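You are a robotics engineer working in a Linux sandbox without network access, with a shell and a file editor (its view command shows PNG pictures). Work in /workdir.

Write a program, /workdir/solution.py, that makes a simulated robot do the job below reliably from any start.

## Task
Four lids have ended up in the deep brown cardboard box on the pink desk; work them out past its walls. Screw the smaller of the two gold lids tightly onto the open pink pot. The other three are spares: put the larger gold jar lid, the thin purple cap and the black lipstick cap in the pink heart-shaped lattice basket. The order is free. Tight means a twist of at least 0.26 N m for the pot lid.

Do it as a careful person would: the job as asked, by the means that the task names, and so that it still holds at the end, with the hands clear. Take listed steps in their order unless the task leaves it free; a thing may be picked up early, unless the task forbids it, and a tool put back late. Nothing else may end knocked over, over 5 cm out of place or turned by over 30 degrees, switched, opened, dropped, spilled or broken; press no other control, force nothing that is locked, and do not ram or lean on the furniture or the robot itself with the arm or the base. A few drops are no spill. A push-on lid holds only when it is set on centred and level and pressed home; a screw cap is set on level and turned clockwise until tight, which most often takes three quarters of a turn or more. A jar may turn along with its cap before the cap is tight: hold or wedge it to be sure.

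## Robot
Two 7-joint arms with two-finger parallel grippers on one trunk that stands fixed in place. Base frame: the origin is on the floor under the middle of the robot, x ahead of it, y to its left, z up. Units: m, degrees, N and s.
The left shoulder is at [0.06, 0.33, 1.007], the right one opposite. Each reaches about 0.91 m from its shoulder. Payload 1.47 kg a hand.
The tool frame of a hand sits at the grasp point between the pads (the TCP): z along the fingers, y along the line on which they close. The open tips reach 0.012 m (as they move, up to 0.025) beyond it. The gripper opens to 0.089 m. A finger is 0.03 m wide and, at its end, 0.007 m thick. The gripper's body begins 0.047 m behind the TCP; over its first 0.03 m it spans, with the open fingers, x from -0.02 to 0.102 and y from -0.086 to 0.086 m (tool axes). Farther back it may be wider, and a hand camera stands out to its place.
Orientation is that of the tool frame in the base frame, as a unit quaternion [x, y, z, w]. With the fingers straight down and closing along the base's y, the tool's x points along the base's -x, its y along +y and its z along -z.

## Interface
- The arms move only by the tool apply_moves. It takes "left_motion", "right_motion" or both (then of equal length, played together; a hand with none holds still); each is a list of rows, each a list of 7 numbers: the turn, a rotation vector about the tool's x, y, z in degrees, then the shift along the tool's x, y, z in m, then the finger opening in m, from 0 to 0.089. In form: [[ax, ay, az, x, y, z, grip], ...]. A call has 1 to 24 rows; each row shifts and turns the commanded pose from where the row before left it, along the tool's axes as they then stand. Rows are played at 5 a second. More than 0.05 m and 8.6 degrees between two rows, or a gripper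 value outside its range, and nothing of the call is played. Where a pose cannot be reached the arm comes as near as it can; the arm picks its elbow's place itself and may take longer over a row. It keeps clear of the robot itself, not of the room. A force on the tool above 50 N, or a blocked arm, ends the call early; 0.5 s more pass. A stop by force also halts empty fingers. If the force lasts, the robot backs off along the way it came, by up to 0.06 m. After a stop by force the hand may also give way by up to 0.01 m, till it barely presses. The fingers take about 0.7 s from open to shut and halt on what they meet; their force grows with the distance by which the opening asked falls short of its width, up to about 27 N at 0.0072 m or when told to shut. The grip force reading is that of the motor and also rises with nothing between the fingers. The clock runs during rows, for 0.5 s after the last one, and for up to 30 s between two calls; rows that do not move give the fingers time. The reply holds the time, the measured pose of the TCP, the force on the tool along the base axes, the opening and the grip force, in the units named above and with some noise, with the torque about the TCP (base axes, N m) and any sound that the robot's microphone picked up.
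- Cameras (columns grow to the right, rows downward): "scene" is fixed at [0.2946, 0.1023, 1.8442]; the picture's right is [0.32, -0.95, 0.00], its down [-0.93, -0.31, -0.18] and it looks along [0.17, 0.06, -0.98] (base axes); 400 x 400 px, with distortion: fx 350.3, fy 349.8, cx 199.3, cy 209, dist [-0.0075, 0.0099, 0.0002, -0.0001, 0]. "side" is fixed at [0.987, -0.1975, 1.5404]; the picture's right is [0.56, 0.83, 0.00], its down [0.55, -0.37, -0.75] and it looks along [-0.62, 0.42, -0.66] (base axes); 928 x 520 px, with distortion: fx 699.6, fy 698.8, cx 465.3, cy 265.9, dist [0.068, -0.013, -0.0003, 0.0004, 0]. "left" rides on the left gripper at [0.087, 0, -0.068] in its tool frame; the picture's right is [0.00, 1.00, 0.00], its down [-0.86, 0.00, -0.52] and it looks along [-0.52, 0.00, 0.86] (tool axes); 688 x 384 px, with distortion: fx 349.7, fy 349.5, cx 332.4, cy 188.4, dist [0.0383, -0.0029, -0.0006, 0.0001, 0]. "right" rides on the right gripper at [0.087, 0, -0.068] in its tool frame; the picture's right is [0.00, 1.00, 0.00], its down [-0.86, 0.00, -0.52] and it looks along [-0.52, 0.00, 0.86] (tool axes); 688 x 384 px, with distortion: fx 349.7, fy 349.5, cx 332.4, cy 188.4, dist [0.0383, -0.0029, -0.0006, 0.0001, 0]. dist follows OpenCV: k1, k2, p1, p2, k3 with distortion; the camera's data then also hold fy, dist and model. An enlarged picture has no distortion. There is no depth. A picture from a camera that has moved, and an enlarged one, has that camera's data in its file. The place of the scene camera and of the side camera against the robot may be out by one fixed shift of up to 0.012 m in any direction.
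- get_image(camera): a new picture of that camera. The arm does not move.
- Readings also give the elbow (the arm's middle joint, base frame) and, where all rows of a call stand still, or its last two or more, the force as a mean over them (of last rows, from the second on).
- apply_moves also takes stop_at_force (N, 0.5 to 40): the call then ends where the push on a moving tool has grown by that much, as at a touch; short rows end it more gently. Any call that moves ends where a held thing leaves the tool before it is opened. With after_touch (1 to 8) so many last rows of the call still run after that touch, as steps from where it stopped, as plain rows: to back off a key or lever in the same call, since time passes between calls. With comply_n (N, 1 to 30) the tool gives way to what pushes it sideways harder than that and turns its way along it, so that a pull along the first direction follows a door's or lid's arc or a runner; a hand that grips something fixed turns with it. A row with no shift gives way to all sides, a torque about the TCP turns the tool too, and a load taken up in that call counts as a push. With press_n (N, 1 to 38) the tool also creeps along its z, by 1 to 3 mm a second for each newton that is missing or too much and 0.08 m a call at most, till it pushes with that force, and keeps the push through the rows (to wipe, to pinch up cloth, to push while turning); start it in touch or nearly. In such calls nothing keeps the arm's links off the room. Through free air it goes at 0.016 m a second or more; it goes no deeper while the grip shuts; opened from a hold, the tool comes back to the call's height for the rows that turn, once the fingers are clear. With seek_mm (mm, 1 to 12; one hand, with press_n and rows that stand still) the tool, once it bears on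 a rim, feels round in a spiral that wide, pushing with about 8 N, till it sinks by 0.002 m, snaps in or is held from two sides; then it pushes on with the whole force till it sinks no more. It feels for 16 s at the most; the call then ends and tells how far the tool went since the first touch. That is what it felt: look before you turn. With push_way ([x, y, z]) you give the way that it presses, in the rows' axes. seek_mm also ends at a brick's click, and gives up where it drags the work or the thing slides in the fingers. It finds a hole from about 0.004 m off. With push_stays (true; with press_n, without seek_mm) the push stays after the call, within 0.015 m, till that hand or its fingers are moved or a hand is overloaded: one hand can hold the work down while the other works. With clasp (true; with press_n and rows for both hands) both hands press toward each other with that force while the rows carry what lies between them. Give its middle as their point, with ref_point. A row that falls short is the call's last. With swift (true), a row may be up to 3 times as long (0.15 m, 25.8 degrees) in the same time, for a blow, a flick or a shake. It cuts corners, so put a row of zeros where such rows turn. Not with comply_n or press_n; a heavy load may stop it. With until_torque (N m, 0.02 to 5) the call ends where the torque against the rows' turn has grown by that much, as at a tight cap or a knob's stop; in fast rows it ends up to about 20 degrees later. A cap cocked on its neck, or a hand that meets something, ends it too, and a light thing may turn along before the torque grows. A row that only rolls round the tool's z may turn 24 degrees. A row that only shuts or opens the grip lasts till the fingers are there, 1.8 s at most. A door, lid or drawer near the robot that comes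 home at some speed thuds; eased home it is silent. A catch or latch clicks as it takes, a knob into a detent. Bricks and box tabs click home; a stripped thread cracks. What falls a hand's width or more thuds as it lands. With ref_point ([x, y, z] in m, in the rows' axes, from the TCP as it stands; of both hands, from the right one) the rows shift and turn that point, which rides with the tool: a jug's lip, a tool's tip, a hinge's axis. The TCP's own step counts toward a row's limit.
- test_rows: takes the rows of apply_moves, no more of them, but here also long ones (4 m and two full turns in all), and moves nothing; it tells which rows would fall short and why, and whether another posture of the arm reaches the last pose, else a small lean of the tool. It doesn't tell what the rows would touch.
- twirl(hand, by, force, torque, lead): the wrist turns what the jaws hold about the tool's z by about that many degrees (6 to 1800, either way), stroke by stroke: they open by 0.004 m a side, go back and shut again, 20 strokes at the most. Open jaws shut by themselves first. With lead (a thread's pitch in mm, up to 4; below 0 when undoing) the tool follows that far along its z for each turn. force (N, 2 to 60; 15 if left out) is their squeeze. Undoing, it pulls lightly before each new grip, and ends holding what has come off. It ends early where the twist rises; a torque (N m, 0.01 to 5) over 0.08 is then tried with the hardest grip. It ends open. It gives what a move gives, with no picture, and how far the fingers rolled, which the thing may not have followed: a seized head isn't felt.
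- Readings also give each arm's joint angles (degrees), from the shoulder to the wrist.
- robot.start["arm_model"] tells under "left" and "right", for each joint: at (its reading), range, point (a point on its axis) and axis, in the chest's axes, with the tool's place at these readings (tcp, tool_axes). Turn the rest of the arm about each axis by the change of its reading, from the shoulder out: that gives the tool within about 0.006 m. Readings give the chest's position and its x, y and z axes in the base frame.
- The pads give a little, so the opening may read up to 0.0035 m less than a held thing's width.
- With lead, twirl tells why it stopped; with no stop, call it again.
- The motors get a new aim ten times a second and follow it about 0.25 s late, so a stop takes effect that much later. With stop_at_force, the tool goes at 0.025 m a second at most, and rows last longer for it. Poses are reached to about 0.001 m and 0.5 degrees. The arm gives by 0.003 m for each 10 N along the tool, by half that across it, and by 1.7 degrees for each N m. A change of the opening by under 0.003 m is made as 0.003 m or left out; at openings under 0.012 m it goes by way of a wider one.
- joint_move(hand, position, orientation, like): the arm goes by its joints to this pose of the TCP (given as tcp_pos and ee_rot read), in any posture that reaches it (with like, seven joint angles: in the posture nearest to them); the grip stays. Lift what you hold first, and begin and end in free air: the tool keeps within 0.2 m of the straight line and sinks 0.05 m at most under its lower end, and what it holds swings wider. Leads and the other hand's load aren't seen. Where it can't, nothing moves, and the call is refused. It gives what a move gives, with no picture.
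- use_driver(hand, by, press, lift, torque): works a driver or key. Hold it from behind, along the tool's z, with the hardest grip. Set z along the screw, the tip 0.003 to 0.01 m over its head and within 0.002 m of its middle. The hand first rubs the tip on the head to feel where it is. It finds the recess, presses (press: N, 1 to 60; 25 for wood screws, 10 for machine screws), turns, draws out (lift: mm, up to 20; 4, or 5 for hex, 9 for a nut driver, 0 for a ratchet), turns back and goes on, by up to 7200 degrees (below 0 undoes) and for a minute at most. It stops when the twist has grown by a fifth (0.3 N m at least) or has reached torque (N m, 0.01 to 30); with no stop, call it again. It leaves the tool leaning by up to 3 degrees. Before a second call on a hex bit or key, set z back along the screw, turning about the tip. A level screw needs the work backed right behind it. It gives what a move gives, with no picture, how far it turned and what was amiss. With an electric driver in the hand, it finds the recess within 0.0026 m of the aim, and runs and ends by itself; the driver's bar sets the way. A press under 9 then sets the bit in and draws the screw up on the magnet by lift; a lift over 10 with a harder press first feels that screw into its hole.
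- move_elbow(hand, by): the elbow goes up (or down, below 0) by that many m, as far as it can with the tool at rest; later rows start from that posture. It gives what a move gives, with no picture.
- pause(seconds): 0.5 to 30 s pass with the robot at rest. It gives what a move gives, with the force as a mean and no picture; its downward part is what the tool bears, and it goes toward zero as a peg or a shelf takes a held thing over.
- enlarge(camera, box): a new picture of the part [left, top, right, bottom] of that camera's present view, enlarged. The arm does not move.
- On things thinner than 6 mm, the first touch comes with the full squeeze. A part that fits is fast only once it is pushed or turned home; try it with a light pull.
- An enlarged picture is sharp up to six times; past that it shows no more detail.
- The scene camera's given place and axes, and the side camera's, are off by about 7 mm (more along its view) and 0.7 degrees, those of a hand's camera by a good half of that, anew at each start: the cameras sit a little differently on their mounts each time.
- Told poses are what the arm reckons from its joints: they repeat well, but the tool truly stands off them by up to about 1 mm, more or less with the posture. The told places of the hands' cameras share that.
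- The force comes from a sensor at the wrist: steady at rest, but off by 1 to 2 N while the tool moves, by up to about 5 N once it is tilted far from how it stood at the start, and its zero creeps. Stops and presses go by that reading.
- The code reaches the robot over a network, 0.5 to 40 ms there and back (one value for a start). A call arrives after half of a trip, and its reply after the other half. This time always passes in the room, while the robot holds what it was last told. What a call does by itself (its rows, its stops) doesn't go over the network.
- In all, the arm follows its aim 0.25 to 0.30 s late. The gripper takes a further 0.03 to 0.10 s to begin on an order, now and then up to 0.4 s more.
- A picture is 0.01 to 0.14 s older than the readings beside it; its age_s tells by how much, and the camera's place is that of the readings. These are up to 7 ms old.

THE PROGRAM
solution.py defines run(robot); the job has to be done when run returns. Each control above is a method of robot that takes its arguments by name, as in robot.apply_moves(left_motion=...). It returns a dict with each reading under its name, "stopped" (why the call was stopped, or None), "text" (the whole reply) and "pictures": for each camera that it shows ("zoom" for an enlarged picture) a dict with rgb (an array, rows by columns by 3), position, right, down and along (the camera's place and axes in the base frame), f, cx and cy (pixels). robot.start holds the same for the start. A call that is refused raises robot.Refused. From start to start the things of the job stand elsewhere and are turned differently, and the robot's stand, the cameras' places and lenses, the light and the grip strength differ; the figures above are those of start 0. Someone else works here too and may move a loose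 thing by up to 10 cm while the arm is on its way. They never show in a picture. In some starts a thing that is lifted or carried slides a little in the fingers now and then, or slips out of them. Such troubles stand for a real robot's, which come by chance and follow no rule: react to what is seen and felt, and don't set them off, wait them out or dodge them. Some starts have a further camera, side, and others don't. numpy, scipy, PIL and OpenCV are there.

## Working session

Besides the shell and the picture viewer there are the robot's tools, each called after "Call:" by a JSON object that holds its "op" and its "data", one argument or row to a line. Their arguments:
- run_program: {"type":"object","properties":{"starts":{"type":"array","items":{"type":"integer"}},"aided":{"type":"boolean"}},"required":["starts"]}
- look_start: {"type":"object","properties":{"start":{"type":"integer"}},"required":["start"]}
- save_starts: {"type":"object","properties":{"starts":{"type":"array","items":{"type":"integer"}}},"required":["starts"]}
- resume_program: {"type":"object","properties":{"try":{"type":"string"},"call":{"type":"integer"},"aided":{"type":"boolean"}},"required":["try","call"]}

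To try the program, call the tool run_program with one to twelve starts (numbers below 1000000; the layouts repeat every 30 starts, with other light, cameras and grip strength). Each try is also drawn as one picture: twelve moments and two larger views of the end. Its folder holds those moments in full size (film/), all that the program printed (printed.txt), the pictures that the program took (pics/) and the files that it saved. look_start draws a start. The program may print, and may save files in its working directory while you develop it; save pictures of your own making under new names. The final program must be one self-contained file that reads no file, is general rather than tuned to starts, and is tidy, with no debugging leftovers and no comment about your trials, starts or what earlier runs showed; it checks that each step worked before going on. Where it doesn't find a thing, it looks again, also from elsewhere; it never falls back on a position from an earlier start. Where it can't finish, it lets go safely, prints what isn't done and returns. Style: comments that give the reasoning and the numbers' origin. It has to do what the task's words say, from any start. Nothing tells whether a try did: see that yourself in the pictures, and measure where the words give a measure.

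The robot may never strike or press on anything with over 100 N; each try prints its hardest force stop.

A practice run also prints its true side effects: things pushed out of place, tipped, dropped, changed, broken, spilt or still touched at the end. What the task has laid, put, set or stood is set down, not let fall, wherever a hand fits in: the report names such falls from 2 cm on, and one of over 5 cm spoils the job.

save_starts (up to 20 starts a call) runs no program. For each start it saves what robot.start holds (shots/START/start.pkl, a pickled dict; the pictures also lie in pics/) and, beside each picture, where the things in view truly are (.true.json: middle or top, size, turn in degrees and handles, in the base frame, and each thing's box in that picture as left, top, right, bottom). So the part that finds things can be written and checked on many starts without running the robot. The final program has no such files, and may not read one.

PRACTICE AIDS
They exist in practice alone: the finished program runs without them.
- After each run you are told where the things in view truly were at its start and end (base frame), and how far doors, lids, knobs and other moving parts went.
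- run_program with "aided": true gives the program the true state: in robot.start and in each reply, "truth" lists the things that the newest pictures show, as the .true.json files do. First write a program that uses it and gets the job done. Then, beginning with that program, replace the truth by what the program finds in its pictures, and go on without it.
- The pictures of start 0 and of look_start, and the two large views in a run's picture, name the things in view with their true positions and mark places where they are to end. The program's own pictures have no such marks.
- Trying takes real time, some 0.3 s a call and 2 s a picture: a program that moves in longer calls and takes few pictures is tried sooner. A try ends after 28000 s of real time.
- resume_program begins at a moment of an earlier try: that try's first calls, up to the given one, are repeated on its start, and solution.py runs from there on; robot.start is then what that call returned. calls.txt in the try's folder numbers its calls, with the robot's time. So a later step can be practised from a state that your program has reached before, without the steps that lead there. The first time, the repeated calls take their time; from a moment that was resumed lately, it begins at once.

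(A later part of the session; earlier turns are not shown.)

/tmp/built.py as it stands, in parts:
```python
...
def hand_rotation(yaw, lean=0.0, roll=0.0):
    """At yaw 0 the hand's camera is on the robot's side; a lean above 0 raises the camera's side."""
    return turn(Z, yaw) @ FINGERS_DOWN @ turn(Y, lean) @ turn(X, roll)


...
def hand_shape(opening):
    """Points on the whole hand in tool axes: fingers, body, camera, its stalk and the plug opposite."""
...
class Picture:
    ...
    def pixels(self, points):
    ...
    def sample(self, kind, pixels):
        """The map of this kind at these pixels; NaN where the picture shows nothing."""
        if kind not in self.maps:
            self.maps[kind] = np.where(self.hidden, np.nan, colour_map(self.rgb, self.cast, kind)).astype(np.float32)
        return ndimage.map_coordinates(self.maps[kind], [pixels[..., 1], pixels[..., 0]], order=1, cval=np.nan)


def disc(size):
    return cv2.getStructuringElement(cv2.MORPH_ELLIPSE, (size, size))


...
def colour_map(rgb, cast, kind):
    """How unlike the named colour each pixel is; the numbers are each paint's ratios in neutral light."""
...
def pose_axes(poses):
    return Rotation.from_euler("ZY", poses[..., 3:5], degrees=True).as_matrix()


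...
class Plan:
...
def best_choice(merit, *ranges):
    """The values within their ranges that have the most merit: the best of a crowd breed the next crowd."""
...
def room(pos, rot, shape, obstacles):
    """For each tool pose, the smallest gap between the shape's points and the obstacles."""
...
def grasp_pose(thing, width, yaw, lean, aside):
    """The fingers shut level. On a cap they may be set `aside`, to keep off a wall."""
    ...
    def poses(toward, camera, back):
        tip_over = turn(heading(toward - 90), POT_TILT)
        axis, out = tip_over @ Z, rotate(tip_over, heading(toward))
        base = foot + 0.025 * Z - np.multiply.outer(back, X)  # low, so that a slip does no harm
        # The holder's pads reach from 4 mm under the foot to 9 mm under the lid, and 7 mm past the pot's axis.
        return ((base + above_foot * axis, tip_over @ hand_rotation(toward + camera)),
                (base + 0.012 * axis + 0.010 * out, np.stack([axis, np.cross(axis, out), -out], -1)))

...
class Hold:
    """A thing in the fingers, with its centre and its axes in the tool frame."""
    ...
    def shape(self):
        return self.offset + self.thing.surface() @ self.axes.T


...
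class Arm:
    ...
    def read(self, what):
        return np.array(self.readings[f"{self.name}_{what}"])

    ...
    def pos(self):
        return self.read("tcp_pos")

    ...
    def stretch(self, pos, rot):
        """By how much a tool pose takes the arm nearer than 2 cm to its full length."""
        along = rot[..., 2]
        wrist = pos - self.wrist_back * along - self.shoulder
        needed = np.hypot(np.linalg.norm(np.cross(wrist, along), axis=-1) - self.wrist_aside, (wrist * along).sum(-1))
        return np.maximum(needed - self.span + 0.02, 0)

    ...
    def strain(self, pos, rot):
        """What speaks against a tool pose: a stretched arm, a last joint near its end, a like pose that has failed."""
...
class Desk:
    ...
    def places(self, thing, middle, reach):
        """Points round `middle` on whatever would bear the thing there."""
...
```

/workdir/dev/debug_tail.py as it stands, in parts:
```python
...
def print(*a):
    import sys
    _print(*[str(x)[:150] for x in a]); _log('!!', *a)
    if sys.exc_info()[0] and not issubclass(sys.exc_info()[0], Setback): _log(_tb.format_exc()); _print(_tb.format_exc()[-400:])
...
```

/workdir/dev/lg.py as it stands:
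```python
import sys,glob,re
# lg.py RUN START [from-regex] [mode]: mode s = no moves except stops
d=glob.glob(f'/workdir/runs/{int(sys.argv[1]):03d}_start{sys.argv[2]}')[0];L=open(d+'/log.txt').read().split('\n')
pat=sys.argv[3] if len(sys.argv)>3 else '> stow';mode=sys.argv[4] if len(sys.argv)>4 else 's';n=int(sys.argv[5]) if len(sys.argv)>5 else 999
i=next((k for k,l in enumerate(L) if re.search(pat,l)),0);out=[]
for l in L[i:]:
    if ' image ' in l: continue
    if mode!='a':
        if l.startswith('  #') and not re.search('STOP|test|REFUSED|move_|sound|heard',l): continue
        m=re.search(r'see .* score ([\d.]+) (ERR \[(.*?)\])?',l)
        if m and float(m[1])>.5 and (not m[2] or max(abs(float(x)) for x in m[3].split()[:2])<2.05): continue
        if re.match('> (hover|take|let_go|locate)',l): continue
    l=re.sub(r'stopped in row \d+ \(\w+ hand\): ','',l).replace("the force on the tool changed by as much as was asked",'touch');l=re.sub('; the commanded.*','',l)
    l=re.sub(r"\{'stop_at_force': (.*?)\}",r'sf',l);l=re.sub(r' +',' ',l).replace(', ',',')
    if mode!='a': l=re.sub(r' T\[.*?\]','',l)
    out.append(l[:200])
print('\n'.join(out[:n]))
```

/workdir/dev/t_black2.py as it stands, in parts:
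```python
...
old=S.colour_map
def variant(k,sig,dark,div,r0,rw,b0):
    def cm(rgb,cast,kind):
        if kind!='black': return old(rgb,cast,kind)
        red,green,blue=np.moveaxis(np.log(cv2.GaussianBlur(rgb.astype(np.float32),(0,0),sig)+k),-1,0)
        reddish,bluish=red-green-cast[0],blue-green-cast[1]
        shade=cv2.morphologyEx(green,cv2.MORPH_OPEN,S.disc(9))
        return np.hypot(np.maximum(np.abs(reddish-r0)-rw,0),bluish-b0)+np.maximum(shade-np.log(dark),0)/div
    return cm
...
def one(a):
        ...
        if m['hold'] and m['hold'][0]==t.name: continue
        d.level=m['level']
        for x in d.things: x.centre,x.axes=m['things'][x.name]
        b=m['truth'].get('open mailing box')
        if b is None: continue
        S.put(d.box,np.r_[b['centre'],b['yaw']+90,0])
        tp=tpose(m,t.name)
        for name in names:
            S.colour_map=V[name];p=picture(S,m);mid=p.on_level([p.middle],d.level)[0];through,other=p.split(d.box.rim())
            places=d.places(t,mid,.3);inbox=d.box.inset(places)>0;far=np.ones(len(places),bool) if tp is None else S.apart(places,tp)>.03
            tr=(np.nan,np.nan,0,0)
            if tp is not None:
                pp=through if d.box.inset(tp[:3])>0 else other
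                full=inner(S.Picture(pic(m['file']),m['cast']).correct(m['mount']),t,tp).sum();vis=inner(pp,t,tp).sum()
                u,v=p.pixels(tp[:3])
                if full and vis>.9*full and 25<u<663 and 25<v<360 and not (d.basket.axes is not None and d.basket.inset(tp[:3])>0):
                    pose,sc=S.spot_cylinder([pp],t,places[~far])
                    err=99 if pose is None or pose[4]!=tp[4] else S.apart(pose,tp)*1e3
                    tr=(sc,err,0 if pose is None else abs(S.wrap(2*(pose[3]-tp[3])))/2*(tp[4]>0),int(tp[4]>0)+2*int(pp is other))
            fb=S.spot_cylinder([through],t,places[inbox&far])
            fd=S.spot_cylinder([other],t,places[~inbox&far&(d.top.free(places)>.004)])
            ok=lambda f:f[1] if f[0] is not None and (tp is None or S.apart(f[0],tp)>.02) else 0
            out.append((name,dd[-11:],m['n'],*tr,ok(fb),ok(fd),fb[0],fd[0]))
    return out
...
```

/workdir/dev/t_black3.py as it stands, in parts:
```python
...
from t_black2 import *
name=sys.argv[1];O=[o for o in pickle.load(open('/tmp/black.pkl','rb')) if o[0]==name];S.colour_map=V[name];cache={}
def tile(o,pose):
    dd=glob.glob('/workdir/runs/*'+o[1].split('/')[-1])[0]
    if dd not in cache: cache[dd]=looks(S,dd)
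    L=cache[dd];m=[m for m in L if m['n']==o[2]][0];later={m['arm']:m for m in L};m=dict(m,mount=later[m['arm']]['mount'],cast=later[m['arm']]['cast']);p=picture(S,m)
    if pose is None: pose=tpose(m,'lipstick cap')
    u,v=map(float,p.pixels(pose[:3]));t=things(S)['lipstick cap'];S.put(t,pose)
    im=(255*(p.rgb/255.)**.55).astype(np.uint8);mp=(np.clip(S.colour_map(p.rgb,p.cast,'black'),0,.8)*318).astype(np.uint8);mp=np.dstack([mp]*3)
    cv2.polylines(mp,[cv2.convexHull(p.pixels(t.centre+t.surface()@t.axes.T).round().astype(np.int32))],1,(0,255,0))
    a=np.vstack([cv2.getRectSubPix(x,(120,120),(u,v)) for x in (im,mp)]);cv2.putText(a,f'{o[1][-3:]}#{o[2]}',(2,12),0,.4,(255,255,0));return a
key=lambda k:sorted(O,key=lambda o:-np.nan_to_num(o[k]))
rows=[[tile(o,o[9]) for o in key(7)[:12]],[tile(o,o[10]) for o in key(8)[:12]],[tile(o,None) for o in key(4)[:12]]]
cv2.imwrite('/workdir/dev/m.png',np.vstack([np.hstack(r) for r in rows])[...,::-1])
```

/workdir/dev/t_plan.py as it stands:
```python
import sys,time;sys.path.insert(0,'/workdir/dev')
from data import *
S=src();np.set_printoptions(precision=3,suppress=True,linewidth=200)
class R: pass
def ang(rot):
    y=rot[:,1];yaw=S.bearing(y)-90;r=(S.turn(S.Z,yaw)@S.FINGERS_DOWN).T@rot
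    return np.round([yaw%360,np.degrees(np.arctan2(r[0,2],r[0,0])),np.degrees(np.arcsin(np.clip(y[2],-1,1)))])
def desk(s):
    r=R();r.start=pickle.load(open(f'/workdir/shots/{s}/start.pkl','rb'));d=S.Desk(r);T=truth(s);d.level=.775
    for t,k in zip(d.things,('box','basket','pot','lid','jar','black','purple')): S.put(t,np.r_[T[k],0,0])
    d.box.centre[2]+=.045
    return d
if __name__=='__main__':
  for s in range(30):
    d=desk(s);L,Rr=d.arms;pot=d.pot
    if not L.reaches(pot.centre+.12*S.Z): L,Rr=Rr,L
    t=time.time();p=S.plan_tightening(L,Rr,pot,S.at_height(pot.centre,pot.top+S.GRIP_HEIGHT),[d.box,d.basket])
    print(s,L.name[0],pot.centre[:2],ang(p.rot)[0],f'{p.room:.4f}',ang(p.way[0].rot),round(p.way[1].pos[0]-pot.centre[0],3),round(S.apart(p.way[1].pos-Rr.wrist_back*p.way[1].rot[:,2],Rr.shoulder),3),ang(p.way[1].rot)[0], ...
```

View /workdir/dev/m.png

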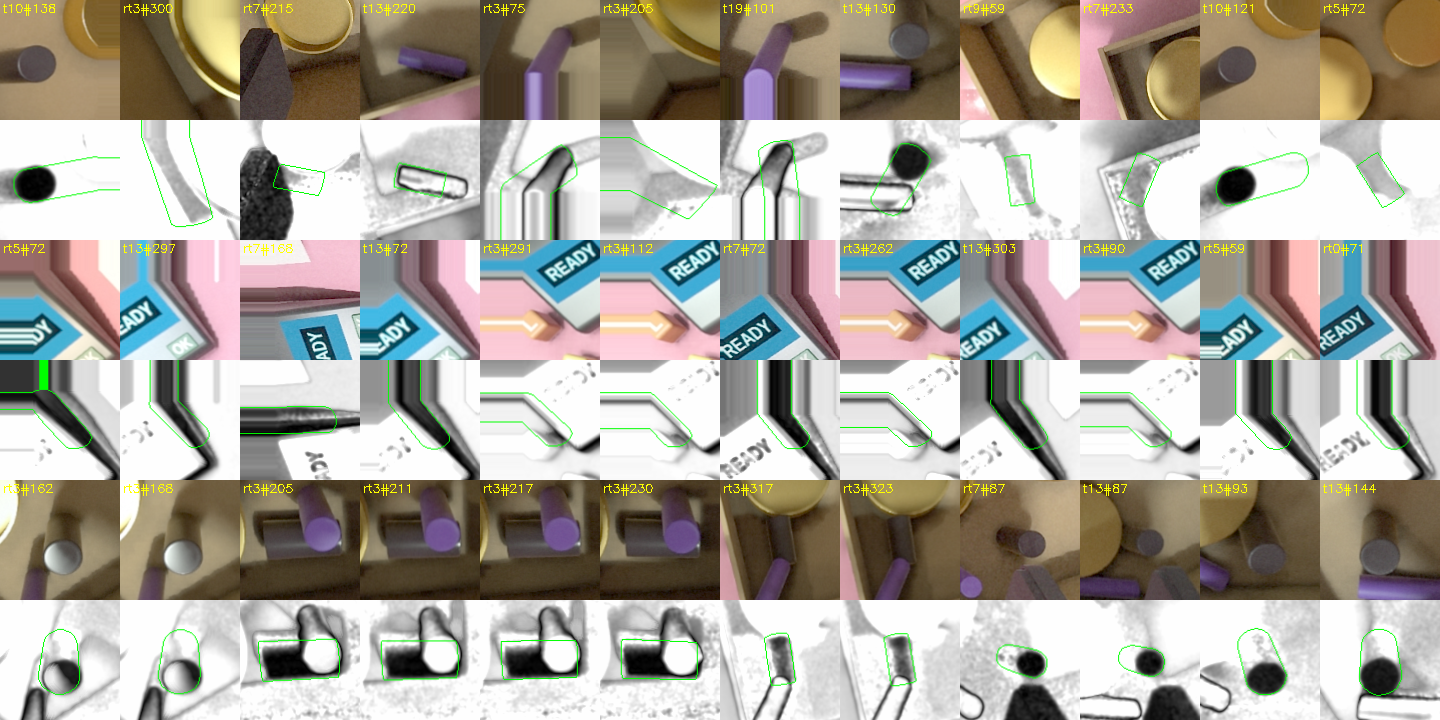

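```bash
cd /workdir; python3 - <<'E'
import re
s=open('dev/t_black2.py').read()
a=s.index('def variant');b=s.index('def one')
s=s[:a]+'''def variant(k,sig,dark,div,r0,rw,b0,top,gain,mask=7):
    def cm(rgb,cast,kind):
        if kind!='black': return old(rgb,cast,kind)
        red,green,blue=np.moveaxis(np.log(cv2.GaussianBlur(rgb.astype(np.float32),(0,0),sig)+k),-1,0)
        reddish,bluish=red-green-cast[0],blue-green-cast[1]
        shade=cv2.morphologyEx(green,cv2.MORPH_OPEN,S.disc(9))
        v=np.hypot(np.maximum(np.abs(reddish-r0)-rw,0),bluish-b0)+np.maximum(shade-np.log(dark),0)/div
        purple=cv2.morphologyEx((old(rgb,cast,'purple')<.12).astype(np.uint8),cv2.MORPH_OPEN,S.disc(5))
        return np.where(cv2.dilate(purple,S.disc(mask+4)),np.nan,gain*np.minimum(v,top))
    return cm
V={'old':old,'a':variant(1.5,1.2,45,2,.2,.15,.03,.5,1.5),'b':variant(1.5,1.2,45,2,.2,.15,.03,.6,1.2),'c':variant(1.5,1.2,60,2,.2,.12,.03,.5,1.5),'d':variant(1.5,1.5,45,3,.2,.12,.03,.45,1.8)}
'''+s[b:]
s=s.replace("places=d.places(t,mid,.3);","places=d.places(t,mid,.3);uv=p.pixels(places+.02*S.Z);places=places[(uv>20).all(1)&(uv<[668,364]).all(1)];")
open('dev/t_black2.py','w').write(s)
s=open('dev/t_black3.py').read().replace("np.clip(S.colour_map(p.rgb,p.cast,'black'),0,.8)","np.clip(np.nan_to_num(S.colour_map(p.rgb,p.cast,'black'),nan=.4),0,.8)");open('dev/t_black3.py','w').write(s)
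E
time OMP_NUM_THREADS=1 python3 dev/t_black2.py a,b,c,d
```

```text
a 202
   box stand 78 score [0.444 0.651 0.73 ] err [ 0.995  2.625 99.   ] ang [0. 0. 0.]
   box lying 40 score [0.327 0.427 0.725] err [ 4.25 35.99 99.  ] ang [10.562 46.263 78.875]
   desk stand 2 score [0.792 0.794 0.805] err [1.228 1.413 1.459] ang [0. 0. 0.]
   desk lying 9 score [0.    0.    0.773] err [ 2.51 99.   99.  ] ang [2.    4.825 5.125]
   false box [0.889 0.809 0.698 0.647 0.634 0.626 0.62  0.619] 
   false desk [0.777 0.772 0.767 0.765 0.709 0.706 0.696 0.693 0.684 0.677 0.667 0.654]
b 202
   box stand 78 score [0.471 0.669 0.743] err [ 1.036  2.66  99.   ] ang [0. 0. 0.]
   box lying 40 score [0.39  0.481 0.703] err [ 3.178 19.439 99.   ] ang [ 7.188 45.288 70.   ]
   desk stand 2 score [0.786 0.792 0.814] err [1.185 1.286 1.312] ang [0. 0. 0.]
   desk lying 9 score [0.    0.    0.758] err [ 2.593 99.    99.   ] ang [0.5   5.125 5.125]
   false box [0.922 0.788 0.767 0.741 0.672 0.649 0.637 0.634] 
   false desk [0.778 0.776 0.74  0.728 0.7   0.687 0.684 0.677 0.671 0.658 0.654 0.654]
c 202
   box stand 78 score [0.45  0.655 0.731] err [ 0.989  2.479 99.   ] ang [0. 0. 0.]
   box lying 40 score [0.319 0.42  0.715] err [ 4.936 99.    99.   ] ang [11.125 46.263 75.125]
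   desk stand 2 score [0.788 0.795 0.824] err [1.226 1.451 1.507] ang [0. 0. 0.]
   desk lying 9 score [0.    0.    0.623] err [ 3.716 99.    99.   ] ang [ 0.625 12.1   32.5  ]
   false box [0.878 0.799 0.658 0.622 0.621 0.617 0.599 0.575] 
   false desk [0.749 0.741 0.698 0.696 0.69  0.686 0.68  0.673 0.662 0.651 0.649 0.643]
d 202
   box stand 78 score [0.463 0.648 0.725] err [ 0.99   2.714 99.   ] ang [0. 0. 0.]
   box lying 40 score [0.271 0.379 0.751] err [ 5.196 99.    99.   ] ang [ 9.125 38.35  70.   ]
   desk stand 2 score [0.779 0.781 0.793] err [1.289 1.474 1.52 ] ang [0. 0. 0.]
   desk lying 9 score [0.    0.    0.708] err [ 3.405 99.    99.   ] ang [ 1.25 21.6  89.  ]
   false box [0.893 0.811 0.66  0.643 0.639 0.629 0.624 0.618] 
   false desk [0.755 0.745 0.723 0.721 0.671 0.667 0.666 0.657 0.65  0.649 0.636 0.634]
real	1m43.543s
user	3m17.361s
sys	0m4.633s
```

```bash
cd /workdir; python3 - <<'E'
s=open('dev/t_black3.py').read()
s=s.replace("a=np.vstack([cv2.getRectSubPix(x,(120,120),(u,v)) for x in (im,mp)])","a=np.vstack([cv2.getRectSubPix(cv2.copyMakeBorder(x,99,99,99,99,0),(120,120),(u+99,v+99)) for x in (im,mp)])")
s=s.replace("[tile(o,None) for o in key(4)[:12]]]","[tile(o,None) for o in key(4)[:12]],[tile(o,None) for o in key(4)[12:24]]]")
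open('dev/t_black3.py','w').write(s)
E
OMP_NUM_THREADS=1 python3 dev/t_black3.py a
```

```text
(no output)
```

View /workdir/dev/m.png

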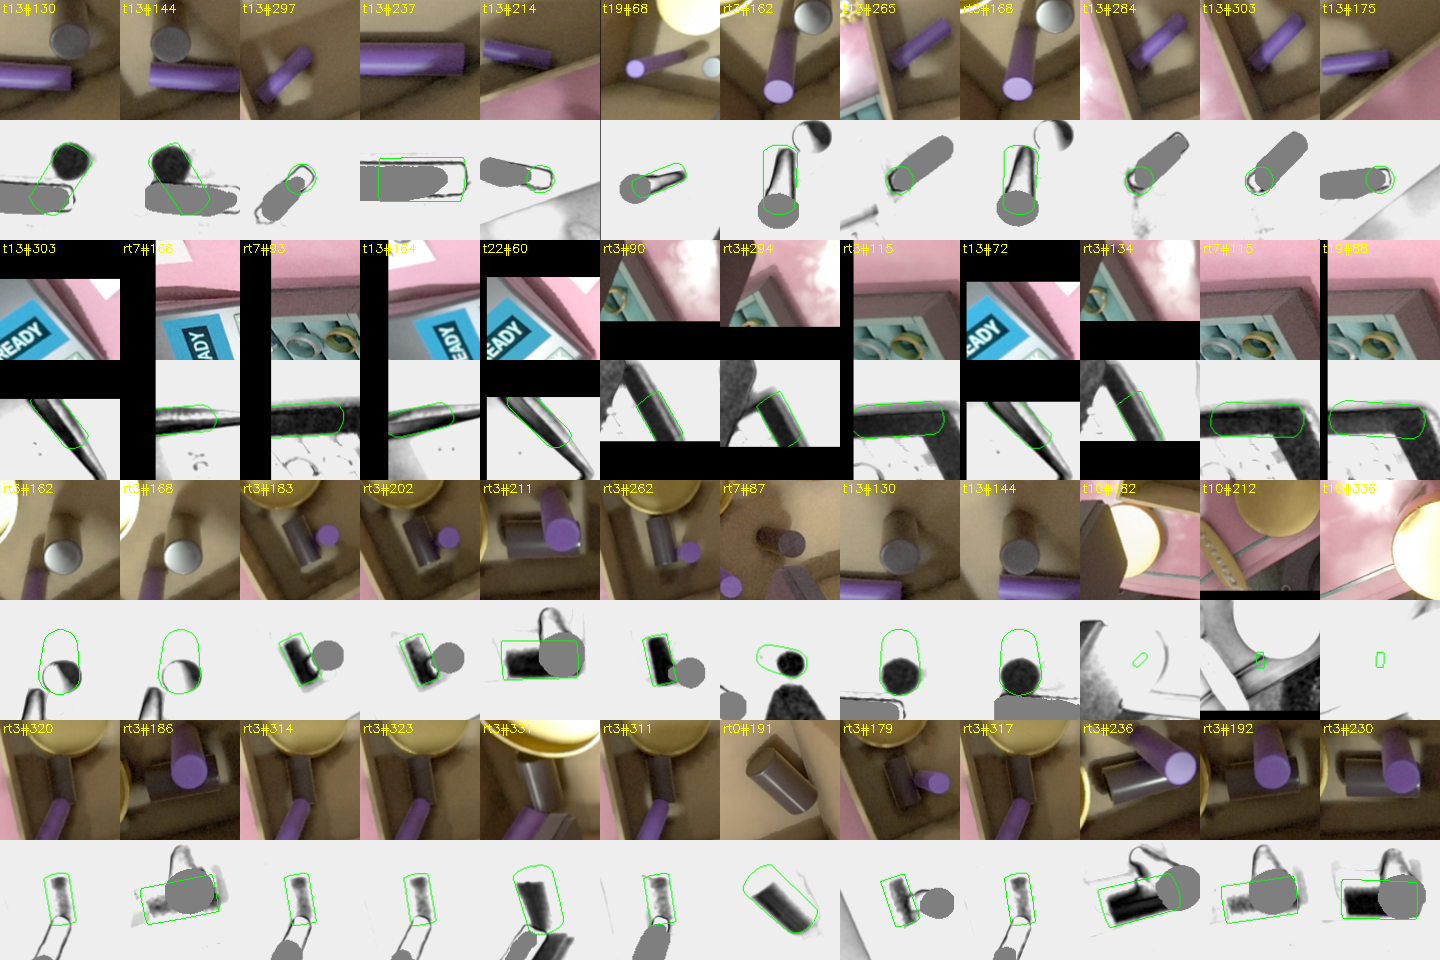

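```bash
cd /workdir; python3 - <<'E'
s=open('dev/t_black2.py').read()
a=s.index('def variant');b=s.index('def one')
s=s[:a]+'''oldscore=S.thing_score
def variant(dark,div,wh,lim,soft,dil):
    def cm(rgb,cast,kind):
        if kind not in('black','core'): return old(rgb,cast,kind)
        red,green,blue=np.moveaxis(np.log(cv2.GaussianBlur(rgb.astype(np.float32),(0,0),1.2)+1.5),-1,0)
        reddish,bluish=red-green-cast[0],blue-green-cast[1]
        shade=cv2.morphologyEx(green,cv2.MORPH_OPEN,S.disc(9))
        hue=np.hypot(np.maximum(np.abs(reddish-.2)-.15,0),bluish-.03)
        if kind=='core': return cv2.dilate(hue+np.maximum(shade-np.log(70),0)/2,S.disc(dil))
        return wh*np.minimum(hue,.6)+np.maximum(shade-np.log(dark),0)/div
    def score(pictures,thing,poses,width,sharp=False):
        sc=oldscore(pictures,thing,poses,width,sharp)
        if thing.colour!='black' or sharp: return sc
        pts=poses[:,None,:3]+np.array([-.3,-.15,0,.15,.3] if poses[0,4]>60 else [.5])[:,None]*thing.length*S.pose_axes(poses)[:,None,:,2]
        v=np.array([p.sample('core',p.pixels(pts)) for p in pictures])
        return sc*np.nan_to_num(np.clip((lim-v)/soft,0,1)).mean((0,2))
    return cm,score
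V={'old':(old,oldscore),'a':variant(10,2,1,.5,.2,5),'b':variant(10,1.2,1,.5,.2,5),'c':variant(20,2,1,.5,.2,5),'d':variant(10,1.2,.6,.55,.2,5)}
'''+s[b:]
s=s.replace("S.colour_map=V[name];p=","S.colour_map,S.thing_score=V[name];p=").replace("if full and vis","if tp[2]>.7 and full and vis")
s=s.replace("oldscore=S.thing_score","oldscore=S.thing_score;oc=S.coloured\nS.coloured=lambda p,k,pts,l:oc(p,'core' if k=='black' and S.colour_map is not old else k,pts,l)")
open('dev/t_black2.py','w').write(s)
s=open('dev/t_black3.py').read().replace("S.colour_map=V[name]","S.colour_map,S.thing_score=V[name]").replace("nan=.4),0,.8)*318","nan=.4),0,2)*127");open('dev/t_black3.py','w').write(s)
E
time OMP_NUM_THREADS=1 python3 dev/t_black2.py a,b,c,d
```

```text
a 202
   box stand 78 score [0.419 0.737 0.818] err [0.94  2.129 3.03 ] ang [0. 0. 0.]
   box lying 40 score [0.358 0.478 0.749] err [ 3.28 99.   99.  ] ang [ 4.75 16.   20.75]
   desk stand 2 score [0.88  0.881 0.885] err [0.61  0.878 0.945] ang [0. 0. 0.]
   desk lying 6 score [0.842 0.864 0.902] err [1.083 1.196 1.25 ] ang [0.625 1.125 1.625]
   false box [0.578 0.539 0.534 0.516 0.505 0.502 0.502 0.496] 
   false desk [0.861 0.795 0.789 0.777 0.771 0.77  0.77  0.77  0.764 0.758 0.755 0.753]
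b 202
   box stand 78 score [0.412 0.678 0.836] err [ 1.06   2.454 25.392] ang [0. 0. 0.]
   box lying 40 score [0.429 0.523 0.782] err [ 2.381 99.    99.   ] ang [ 4.875 15.213 20.75 ]
   desk stand 2 score [0.942 0.945 0.957] err [0.779 1.002 1.058] ang [0. 0. 0.]
   desk lying 6 score [0.961 0.97  0.984] err [1.141 1.243 1.245] ang [0.438 1.25  1.625]
   false box [0.701 0.673 0.668 0.664 0.653 0.651 0.646 0.636] 
   false desk [0.955 0.886 0.885 0.885 0.877 0.873 0.868 0.866 0.866 0.863 0.862 0.86 ]
c 202
   box stand 78 score [0.409 0.735 0.794] err [0.979 2.159 2.89 ] ang [0. 0. 0.]
   box lying 40 score [0.239 0.381 0.71 ] err [ 3.471 99.    99.   ] ang [ 4.   16.   23.75]
   desk stand 2 score [0.853 0.857 0.871] err [0.794 0.915 0.945] ang [0. 0. 0.]
   desk lying 6 score [0.842 0.863 0.894] err [1.007 1.108 1.119] ang [0.812 1.312 1.625]
   false box [0.539 0.516 0.505 0.502 0.502 0.501 0.496 0.491] 
   false desk [0.861 0.795 0.778 0.777 0.771 0.77  0.767 0.764 0.758 0.755 0.753 0.751]
d 202
   box stand 78 score [0.406 0.549 0.753] err [ 1.139  3.496 99.   ] ang [0. 0. 0.]
   box lying 40 score [0.439 0.485 0.738] err [ 2.943 10.635 99.   ] ang [ 4.312 18.688 51.125]
   desk stand 2 score [0.951 0.954 0.965] err [0.569 0.738 0.78 ] ang [0. 0. 0.]
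   desk lying 6 score [0.96  0.971 0.986] err [1.187 1.251 1.296] ang [0.562 1.25  1.25 ]
   false box [0.697 0.661 0.657 0.65  0.645 0.644 0.643 0.625] 
   false desk [0.943 0.888 0.888 0.879 0.87  0.865 0.863 0.861 0.859 0.854 0.851 0.849]
real	6m18.898s
user	12m4.961s
sys	0m8.132s
```

```bash
cd /workdir; OMP_NUM_THREADS=1 python3 dev/t_black3.py a
```

```text
(no output)
```

View /workdir/dev/m.png

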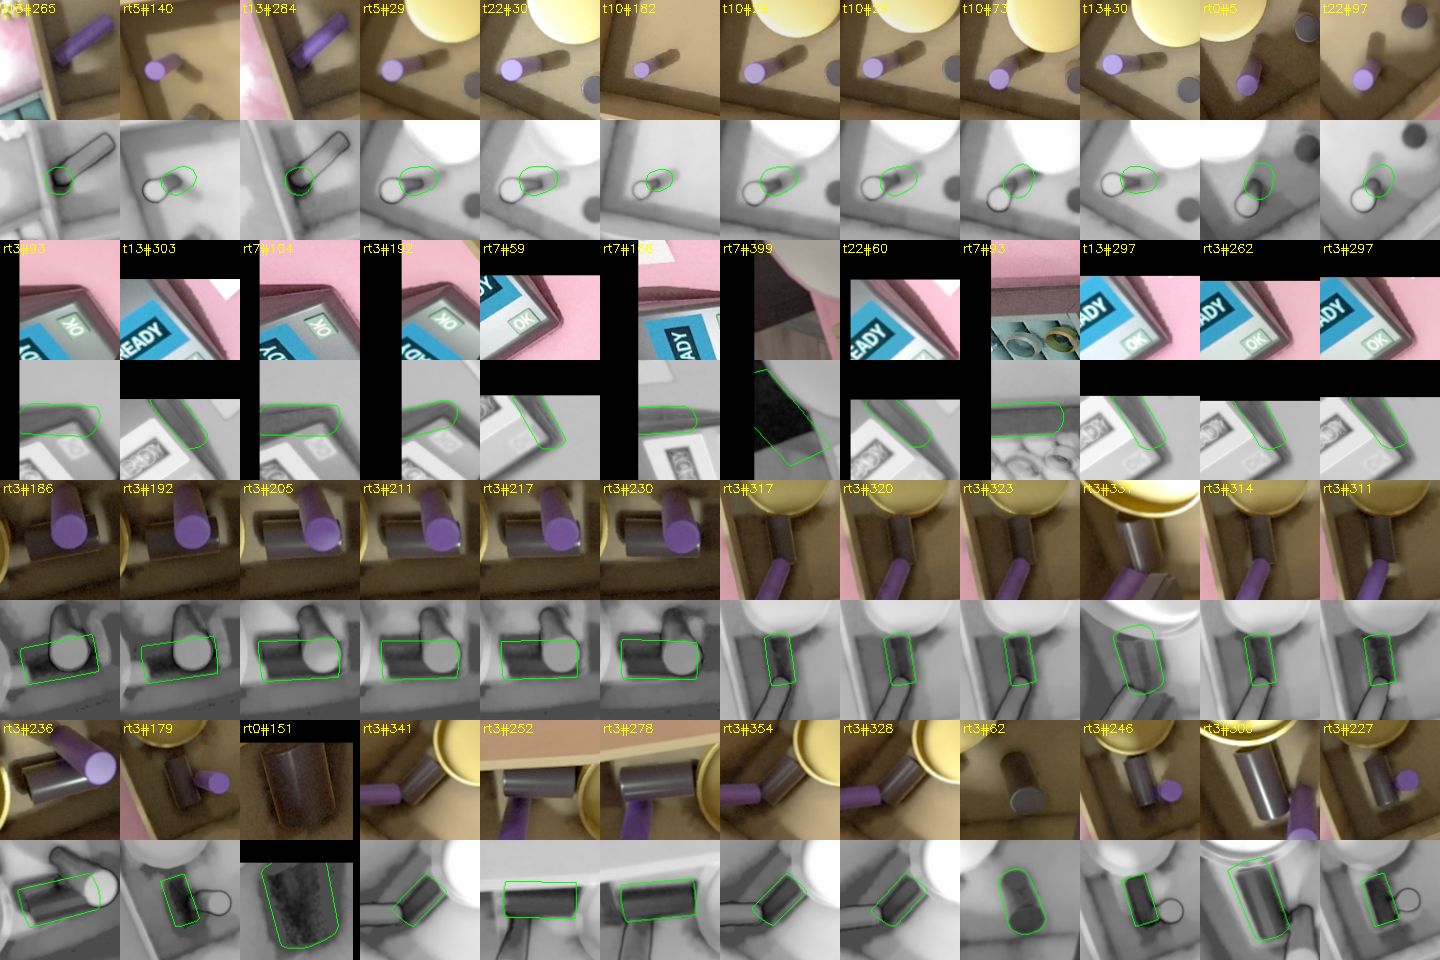

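```bash
cd /workdir; cp -r dev/src /tmp/src_022; cat dev/t_std.py dev/t_lying.py; OMP_NUM_THREADS=1 python3 dev/t_std.py
```

```text
import sys;sys.path.insert(0,'/workdir/dev')
from t_plan import *
from multiprocessing import Pool
def get(d,arm,t,leans,out):
    for _ in range(3):
        p=S.plan_grasp(arm,t,d.round(t),leans)
        if p.room>.006 or not t.low or S.plan_grasp(arm,t,d.round(t),leans,S.SLACK).room<p.room+.002: break
        q=S.plan_slide(arm,t,d.round(t),leans);out.append(f'slide{ang(q.rot)} r{q.room*1e3:.0f} {np.round(q.way[:2]*1e3)}');t.centre=t.centre+.72*q.way
    p=S.plan_grasp(arm,t,d.round(t),leans);out.append(f'{arm.name[0]}{ang(p.rot)} r{p.room*1e3:.0f} s{arm.stretch(p.pos,p.rot)*1e3:.0f}')
    arm.hold=S.Hold(t,(t.centre-p.pos)@p.rot,p.rot.T@t.axes,p.width,(p.pos,p.rot));t.axes=None
def one(s):
    d=desk(s);L,Rr=d.arms;dd=[r for r in RUNS if r.endswith('start%d'%s)][0]
    d.top=S.DeskTop(calibrated(S,dd,'right')+calibrated(S,dd,'left'),d.box);lines=[]
    back=np.degrees(L.stretch(d.basket.centre+.08*S.Z,S.FINGERS_DOWN)/L.wrist_back)
    for t in (d.jar_lid,*d.caps):
        out=[f'{s} {t.name[:4]}']
        if not L.reaches(t.centre):
            get(d,Rr,t,(0,0,35) if t.flat else (-30,0,35),out);q=S.plan_setting_down(Rr,d.bare_place(),d.known());out.append(f'down {q.pos[:2]}')
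            t.centre=q.pos+q.rot@Rr.hold.offset;d.settle(t,q.rot@Rr.hold.axes)
        get(d,L,t,np.array([-2,0,8])+32 if t.flat else (-30,-back,35),out)
        q=S.plan_stowing(L,d.basket,d.known(d.basket));low=(q.pos+L.hold.shape()@q.rot.T)[:,2].min()-.779
        out.append(f'stow{ang(q.rot)} r{q.room*1e3:.1f} s{L.stretch(q.pos,q.rot)*1e3:.0f} J{L.roll(q.pos,q.rot):.0f} low{low*1e3:.0f} tilt{np.degrees(np.arccos((q.rot@L.hold.axes)[2,2])):.0f}')
        t.centre=q.pos+q.rot@L.hold.offset;d.settle(t,q.rot@L.hold.axes);lines.append(' '.join(out))
    out=[f'{s} potl'];get(d,Rr,d.pot_lid,(0,0,0),out);lines.append(' '.join(out))
    return '\n'.join(lines)
if __name__=='__main__':
    with Pool(2) as P: print('\n'.join(P.map(one,[0,3,5,6,1,2,14,10])))
import sys;sys.path.insert(0,'/workdir/dev')
from t_plan import *
from multiprocessing import Pool
def one(k):
    rng=np.random.default_rng(k);d=desk([0,5,3,14][k%4]);L=d.arms[0];cap=d.caps[k//4%2];box=d.box
    kind=k//8%4
    yaw=[rng.uniform(0,180),rng.choice([0,90])+rng.normal(0,2),rng.choice([0,90])+rng.normal(0,2),rng.uniform(0,180)][kind]
    ax=S.heading(yaw);ext=np.abs(ax[:2])*cap.length/2+np.abs(ax[1::-1])*cap.radius;lim=box.INNER-ext
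    xy=rng.uniform(-lim,lim)
    if kind==1: j=int(abs(ax[0])>.5);xy[j]=lim[j]*rng.choice([-1,1])
    if kind==2: xy=lim*rng.choice([-1,1],2)
    if kind==3: j=rng.integers(2);xy[j]=lim[j]*rng.choice([-1,1])
    S.put(cap,np.r_[box.centre[:2]+xy,.779+cap.radius,yaw,90]);obs=[S.Walls(box,cap.centre)];leans=(-30,0,35);out=f'{kind} {cap.name[:4]} {xy*1000} y{yaw:.0f}'
    t=time.time()
    for _ in range(3):
        p=S.plan_grasp(L,cap,obs,leans)
        if p.room>.006 or S.plan_grasp(L,cap,obs,leans,S.SLACK).room<p.room+.002: break
        q=S.plan_slide(L,cap,obs,leans);out+=f' | g{p.room*1000:.1f} slide {ang(q.rot)} room {q.room*1000:.1f} way {np.linalg.norm(q.way)*1000:.0f}'
        if q.room<-.002: break
        cap.centre=cap.centre+q.way*.72
    p=S.plan_grasp(L,cap,obs,leans)
    out+=f' => w{p.width} {ang(p.rot)} room {p.room*1000:.1f} cover {S.cover(cap,p.width,p.pos[None],p.rot[None])[0]*1000:.1f}'
    L.hold=S.Hold(cap,(cap.centre-p.pos)@p.rot,p.rot.T@cap.axes,p.width);d.jar_lid.centre=d.basket.centre+[0,.017,.011]
    q=S.plan_stowing(L,d.basket,[d.jar_lid]);low=(q.pos+L.hold.shape()@q.rot.T)[:,2].min()-.779
    return out+f' stow room {q.room*1000:.1f} low {low*1000:.0f} t{time.time()-t:.0f}'
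if __name__=='__main__':
    np.set_printoptions(precision=0)
    with Pool(2) as P: print('\n'.join(sorted(P.map(one,range(64)))))
0 jar  slide[184.   0.   0.] r12 [ 14. -20.] l[202.  30.   0.] r10 s0 stow[359.   0.  11.] r3.0 s0 J173 low13 tilt32
0 lips l[171.  -0.   0.] r12 s0 stow[359.  -2.  -2.] r3.9 s0 J178 low0 tilt3
0 purp l[196.   0.   0.] r12 s0 stow[351.   2.   1.] r4.5 s0 J170 low0 tilt2
0 potl slide[270.   0.   0.] r12 [-28.  25.] r[314.   0.   0.] r12 s0
3 jar  slide[178.   0.   0.] r12 [ 14. -20.] l[202.  30.   0.] r10 s0 stow[359.   0.  11.] r3.0 s0 J172 low13 tilt32
3 lips l[199.  -0.   0.] r12 s0 stow[358.  -2.  -3.] r3.5 s0 J176 low0 tilt3
3 purp l[203.   0.   0.] r12 s0 stow[360.   1.  -0.] r3.7 s0 J178 low0 tilt1
3 potl slide[270.   0.   0.] r12 [-35.  19.] r[308.   0.   0.] r12 s0
5 jar  slide[177.   1.   0.] r12 [ 15. -22.] l[202.  30.   0.] r10 s0 stow[357.   2.  12.] r2.7 s0 J180 low16 tilt30
5 lips l[194.   0.   0.] r12 s0 stow[353.  -5.  -3.] r3.9 s0 J180 low0 tilt6
5 purp l[183.   0.   0.] r12 s0 stow[352.   3.  -7.] r3.1 s0 J179 low0 tilt7
5 potl slide[182.   0.   0.] r12 [-37.  13.] r[235.   0.   0.] r12 s0
6 jar  slide[179.   0.   0.] r12 [ 14. -20.] l[202.  30.   0.] r10 s0 stow[354.   4.  12.] r2.3 s0 J177 low16 tilt29
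6 lips l[202.  -0.   0.] r12 s0 stow[348.  -1.  -8.] r4.2 s0 J175 low0 tilt8
6 purp l[193.   0.   0.] r12 s0 stow[352.  -8.  -3.] r3.3 s0 J180 low2 tilt8
6 potl slide[270.   0.   0.] r12 [-31.  23.] r[312.   0.   0.] r12 s0
1 jar  slide[184.   0.   0.] r12 [ 14. -20.] l[202.  30.   0.] r10 s0 stow[359.  -0.  12.] r2.9 s0 J177 low16 tilt33
1 lips l[189.  -0.   0.] r12 s0 stow[353.  -5.  -3.] r3.6 s0 J175 low0 tilt6
1 purp l[203.   0.   0.] r12 s0 stow[355.  -0.  -0.] r3.2 s0 J178 low0 tilt0
1 potl slide[270.   0.   0.] r12 [-30.  23.] r[312.   0.   0.] r12 s0
2 jar  slide[180.   0.   0.] r12 [ 14. -20.] l[202.  30.   0.] r10 s0 stow[ 0. -0.  6.] r3.1 s0 J178 low10 tilt31
2 lips l[157.   0.   0.] r12 s0 stow[354.  -8.  -3.] r3.1 s0 J177 low0 tilt8
2 purp l[163.  -0.   0.] r12 s0 stow[350.   2.  -5.] r5.6 s0 J173 low0 tilt5
2 potl slide[270.   0.   0.] r12 [-30.  25.] r[314.   0.   0.] r12 s0
14 jar  slide[180.   0.   0.] r12 [ 14. -20.] l[202.  30.   0.] r10 s0 stow[359.   1.  10.] r3.0 s0 J173 low14 tilt31
14 lips l[185.  -0.   0.] r12 s0 stow[ 2. -2. -3.] r3.3 s0 J180 low0 tilt3
14 purp l[188.  -0.   0.] r12 s0 stow[356.   1.  -1.] r3.1 s0 J174 low0 tilt2
14 potl slide[180.   0.   0.] r12 [-30.  24.] r[314.   0.   0.] r12 s0
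10 jar  slide[112.   0.   0.] r12 [ -5. -27.] r[212.  12.   0.] r11 s0 down [ 0.573 -0.025] slide[134.   0.   0.] r12 [ -3. -24.] l[181.  32.   0.] r12 s0 stow[356. -18. -11.] r-1.4 s0 J185 low0 tilt51
10 lips r[175.  -0.   0.] r12 s0 down [ 0.565 -0.03 ] l[246. -16.   0.] r12 s0 stow[353. -18.  -2.] r3.5 s0 J181 low18 tilt3
10 purp r[170.   0.   0.] r12 s0 down [ 0.565 -0.03 ] l[ 99. -16.   0.] r12 s0 stow[345. -17.  -1.] r2.9 s3 J179 low9 tilt2
10 potl slide[180.   0.   0.] r12 [-41.  11.] r[239.   0.   0.] r12 s0
```

```bash
cd /workdir; python3 dev/lg.py 022 10 'stow +jar' s 60 | grep -v ' see ' | cut -c1-170 | head -40; python3 dev/lg.py 021 10 'plan_stowing' a 200 | grep -E 'plan_stow|let_go|STOP' | cut -c1-200 | head
```

```text
> stow jar lid
> bring_closer right jar lid
> pick right jar lid 
 plan_grasp [ 0.7503 -0.1254 0.8009] [222. 21. 0.] room 0.0055 w0.082 [0. 0. 0.]
 plan_grasp [ 0.75 -0.144 0.7995] [212. 14. 0.] room 0.0111 w0.082 [-0.0028 -0.0189 -0. ]
> slide right jar lid 
 plan_grasp [ 0.75 -0.144 0.7995] [212. 14. 0.] room 0.0111 w0.082 [-0.0028 -0.0189 -0. ]
 plan_slide [ 0.7343 -0.1262 0.8166] [302. 0. 0.] room 0.0120 w0.0 [-0.0039 -0.0262 -0. ]
 #66 t95.7 apply r n11 sf p[0.7356,-0.1272,0.817] a[302. -0. 0.] F[-0.3,-0.5,1.0] w0.0 g21.5 J7 -94.5 e[ 0.34 -0.29 1.09] STOP touch
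 level +0.0004 -> 0.7747
 plan_grasp [ 0.7507 -0.1437 0.7998] [212. 13. 0.] room 0.0118 w0.082 [0. 0. 0.]
 plan_grasp [ 0.7507 -0.1437 0.7998] [212. 13. 0.] room 0.0118 w0.082 [0. 0. 0.]
 #79 t120.1 apply r n11 sf p[0.7506,-0.1442,0.794] a[212. 13. -0.] F[0.0,-0.1,0.7] w0.0888 g0.2 J7 -8.3 e[ 0.32 -0.32 1.14] STOP touch
 level -0.0002 -> 0.7746
 plan_setting_down [ 0.5677 -0.0404 0.7955] [212. 14. 0.] room 0.0120 w0.0 None
> put_back right
 #86 t135.8 apply r n14 sf p[0.5685,-0.0408,0.797] a[212. 14. 0.] F[-0.1,-0.2,0.5] w0.0815 g27.6 J7 14.7 e[ 0.25 -0.29 1.24] H[ 0.7 0.1 -0.8]/3/0 STOP touch
> pick left jar lid 
 plan_grasp [ 0.5647 -0.0456 0.7986] [182. 32. 0.] room 0.0117 w0.082 [0. 0. 0.]
 plan_grasp [ 0.5647 -0.0456 0.7986] [182. 32. 0.] room 0.0117 w0.082 [0. 0. 0.]
 #99 t159.4 apply l n11 sf p[0.5649,-0.046,0.7935] a[183. 32. 0.] F[-0.2,0.2,-0.1] w0.0888 g0.3 J7 75.6 e[0.18 0.15 1.22] STOP touch
 level +0.0002 -> 0.7748
 plan_stowing [0.8013 0.2055 0.8238] [ 0. -19. -5.] room -0.0011 w0.0 None
 #108 t178.6 apply l n7 sf p[0.8013,0.2053,0.8695] a[ 0. -19. -5.] F[0.2,0.4,0.0] w0.0812 g25.6 J7 170.1 e[0.3 0.21 1.13] H[2. 0.5 1.1]/45/51 STOP touch
 plan_stowing [0.7774 0.2098 0.8239] [341. -18. -11.] room -0.0031 w0.0 None
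!! put the jar lid in the basket: the hand has no room at the basket
> make_safe 
> put_back left
 #113 t193.3 apply l n13 sf p[0.5649,-0.0463,0.8036] a[182. 33. -0.] F[0.5,-0.1,-0.6] w0.0812 g25.9 J7 59.5 e[0.15 0.13 1.21] H[ 1.4 -0.2 1.2]/6/0 STOP touch
> stow jar lid
> pick left jar lid 
 plan_grasp [ 0.5664 -0.0466 0.7988] [183. 32. 0.] room 0.0120 w0.082 [0. 0. 0.]
 plan_grasp [ 0.5664 -0.0466 0.7988] [183. 32. 0.] room 0.0120 w0.082 [0. 0. 0.]
 #124 t212.3 apply l n12 sf p[0.5668,-0.0464,0.7936] a[183. 32. -0.] F[0.4,0.1,0.0] w0.0888 g0.5 J7 61.6 e[0.16 0.13 1.2 ] STOP touch
 level +0.0001 -> 0.7749
 plan_stowing [0.8258 0.2044 0.8378] [347. -18. -8.] room -0.0020 w0.0 None
!! put the jar lid in the basket: the hand has no room at the basket
> make_safe 
> put_back left
 #130 t226.3 apply l n14 sf p[0.5672,-0.0473,0.7988] a[183. 32. -0.] F[0.1,0.0,-0.4] w0.0812 g28.1 J7 61.9 e[0.16 0.13 1.21] H[-0.3 -0.5 -0. ]/0/0 STOP touch
 plan_stowing [0.8269 0.2039 0.817 ] [357. -18. -11.] room -0.0022 None
 #106 t178.3 apply l n14 sf p[0.5673,-0.0375,0.7967] a[173. 16. -0.] F[-0.1,0.2,0.2] T[-0.03,0.01,-0.01] w0.0815 g27.8 J7 34.6 e[0.2 0.18 1.22] H[-0.1 0.4 -0. ]/0/0 STOP touch
> let_go left
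 #117 t197.2 apply l n11 sf p[0.569,-0.0389,0.7913] a[174. 16. -0.] F[0.0,0.5,0.5] T[-0.05,0.01,-0.02] w0.0888 g0.1 J7 35.5 e[0.21 0.17 1.21] STOP touch
 plan_stowing [0.7994 0.1996 0.8166] [ 1. -16. 11.] room -0.0018 None
 #126 t216.9 apply l n8 sf p[0.7975,0.2005,0.8739] a[ 1. -16. 11.] F[0.8,0.4,0.4] T[-0.05,0.11,0.01] w0.0809 g26.1 J7 170.6 e[0.31 0.17 1.02] H[1.7 0.1 8.4]/30/34 STOP touch
 plan_stowing [0.7687 0.1979 0.8167] [ 13. -19. 2.] room -0.0033 None
 #129 t221.9 apply l n24 p[0.7228,0.1492,1.005] a[318. -6. 17.] F[0.2,0.2,-0.1] T[-0.03,0.02,-0.01] w0.0 g22.6 J7 134.7 e[0.24 0.15 1.17] H[ 46.6 -141.8 147.6]/180/28 STOP the held thing left the tool
 #147 t249.6 apply l n6 sf p[0.6507,0.0879,0.8232] a[94. 16. 0.] F[-0.1,0.6,0.9] T[-0.08,-0.02,-0.01] w0.0888 g0.3 J7 -92.8 e[0.25 0.2 1.2 ] STOP touch
 #165 t283.1 apply r n13 sf p[0.5611,-0.0342,0.8264] a[159. 0. 0.] F[0.3,-0.1,0.6] T[0.0,0.01,-0.02] w0.0215 g27.8 J7 47.5 e[ 0.22 -0.22 1.23] H[0.3 0.6 0.2]/0/0 STOP touch
```

```bash
cd /workdir; cat > /tmp/far.py <<'E'
import sys;sys.path.insert(0,'/workdir/dev')
from t_plan import *
from multiprocessing import Pool
def one(a):
    lean,flip=a
    d=desk(10);L=d.arms[0];t=d.jar_lid;t.centre=np.array([.57,-.03,.782]);pos,rot=S.grasp_pose(t,t.width,np.array([180.]),np.array([lean*1.]),np.array([0.]));pos,rot=pos[0],rot[0]
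    L.hold=S.Hold(t,(t.centre-pos)@rot,rot.T@t.axes,t.width);hold=L.hold;b=d.basket;hand=S.hand_shape(.089)
    def pose(x,y,h,yaw,le,roll):
        rot=S.hand_rotation(flip+yaw,le,roll);pos=b.centre+np.stack([x,y,0*x],-1)-rot@hold.offset
        pos[...,2]=.779+h-(rot[...,2,:]@hold.shape().T).min(-1);return pos,rot
    def gap(pos,rot): return S.room(pos,rot,np.vstack([hand,hold.shape()]),[b])
    out=[]
    for H in (.01,.02,.03,.04):
        c=S.best_choice(lambda *c:gap(*pose(*c))-L.strain(*pose(*c)),(-.03,.03),(-.06,.06),(H,H),(-15,15),(-30,30),(-15,15));p,r=pose(*c)
        out.append(f'{ang(r)} r{gap(p,r)*1e3:.1f} s{L.stretch(p,r)*1e3:.0f} t{np.degrees(np.arccos((r@hold.axes)[2,2])):.0f} y{c[1]*1e3:.0f}')
    return f'{lean} {flip}: '+' | '.join(out)
with Pool(2) as P: print('\n'.join(P.map(one,[(l,f) for f in (0,180) for l in (-30,-15,0,15,32,45,60)])))
E
OMP_NUM_THREADS=1 python3 /tmp/far.py
```

```text
-30 0: [344. -30. -13.] r0.5 s0 t13 y58 | [344. -28.  -7.] r0.6 s0 t7 y60 | [344. -30.  -6.] r1.0 s0 t6 y59 | [345. -30.  -3.] r1.1 s0 t3 y58
-15 0: [341. -25. -13.] r0.3 s1 t16 y58 | [342. -24. -10.] r0.2 s0 t13 y58 | [349. -18. -14.] r1.0 s1 t14 y-3 | [347. -19. -14.] r0.9 s0 t14 y4
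0 0: [339. -24. -14.] r-1.3 s0 t28 y60 | [ 18. -23.   7.] r-2.4 s0 t24 y35 | [348. -21.  -6.] r-1.2 s1 t21 y46 | [356. -14. -10.] r0.3 s0 t17 y59
15 0: [ 21. -31.  11.] r-2.6 s0 t47 y-58 | [ 21. -31.  10.] r-2.6 s0 t46 y-60 | [349. -22.  -6.] r-1.5 s0 t37 y58 | [342. -23.  -8.] r-1.6 s0 t39 y53
32 0: [ 21. -28.  12.] r-2.7 s0 t61 y-59 | [340. -23. -13.] r-1.4 s0 t56 y46 | [342. -27. -12.] r-0.9 s0 t59 y60 | [349. -19.  12.] r2.6 s0 t52 y-60
45 0: [ 18. -22.   6.] r-2.3 s0 t68 y44 | [  2. -19. -14.] r2.1 s0 t65 y58 | [353. -14. -14.] r2.6 s0 t60 y4 | [349. -14. -14.] r5.0 s3 t60 y5
60 0: [357. -15. -15.] r3.3 s2 t75 y0 | [354. -15. -14.] r4.7 s2 t76 y1 | [354. -15. -14.] r7.1 s4 t75 y-0 | [350. -15. -14.] r8.7 s2 t76 y1
-30 180: [180.  16. -10.] r-0.8 s0 t47 y40 | [190.   8.  12.] r1.9 s0 t40 y60 | [191.   9.  12.] r2.4 s0 t40 y60 | [191.  18.  12.] r2.7 s0 t49 y60
-15 180: [180.  12.   2.] r-0.9 s0 t27 y58 | [180.  18.  -3.] r-0.8 s0 t33 y-43 | [180.  12. -14.] r-0.7 s0 t30 y55 | [179.  23.  -0.] r-1.1 s0 t38 y-60
0 180: [167.  22.  10.] r-1.1 s0 t24 y54 | [175.  19.  10.] r-1.4 s0 t21 y59 | [194.  15.   2.] r0.5 s0 t15 y60 | [194.  17.   4.] r0.8 s0 t17 y60
15 180: [176.  19.  14.] r-0.4 s0 t14 y57 | [180.  14.  14.] r0.5 s0 t14 y60 | [172.  17.  13.] r1.3 s2 t13 y0 | [184.  15.  14.] r0.9 s0 t14 y3
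32 180: [184.  14.  11.] r0.6 s0 t21 y60 | [190.  14.   6.] r0.7 s0 t19 y55 | [171.  19.  13.] r0.8 s0 t18 y-16 | [188.  17.   4.] r0.8 s0 t15 y54
45 180: [186.  17.  11.] r0.8 s0 t30 y60 | [174.  16.  14.] r3.1 s2 t32 y0 | [173.  17.  14.] r3.3 s2 t32 y-1 | [185.  15.  13.] r2.9 s1 t33 y-1
60 180: [182.  14.  11.] r3.6 s4 t47 y3 | [176.  15.  12.] r8.3 s6 t46 y-2 | [176.  16.  12.] r8.1 s3 t45 y1 | [179.  16.  14.] r7.8 s1 t46 y1
```

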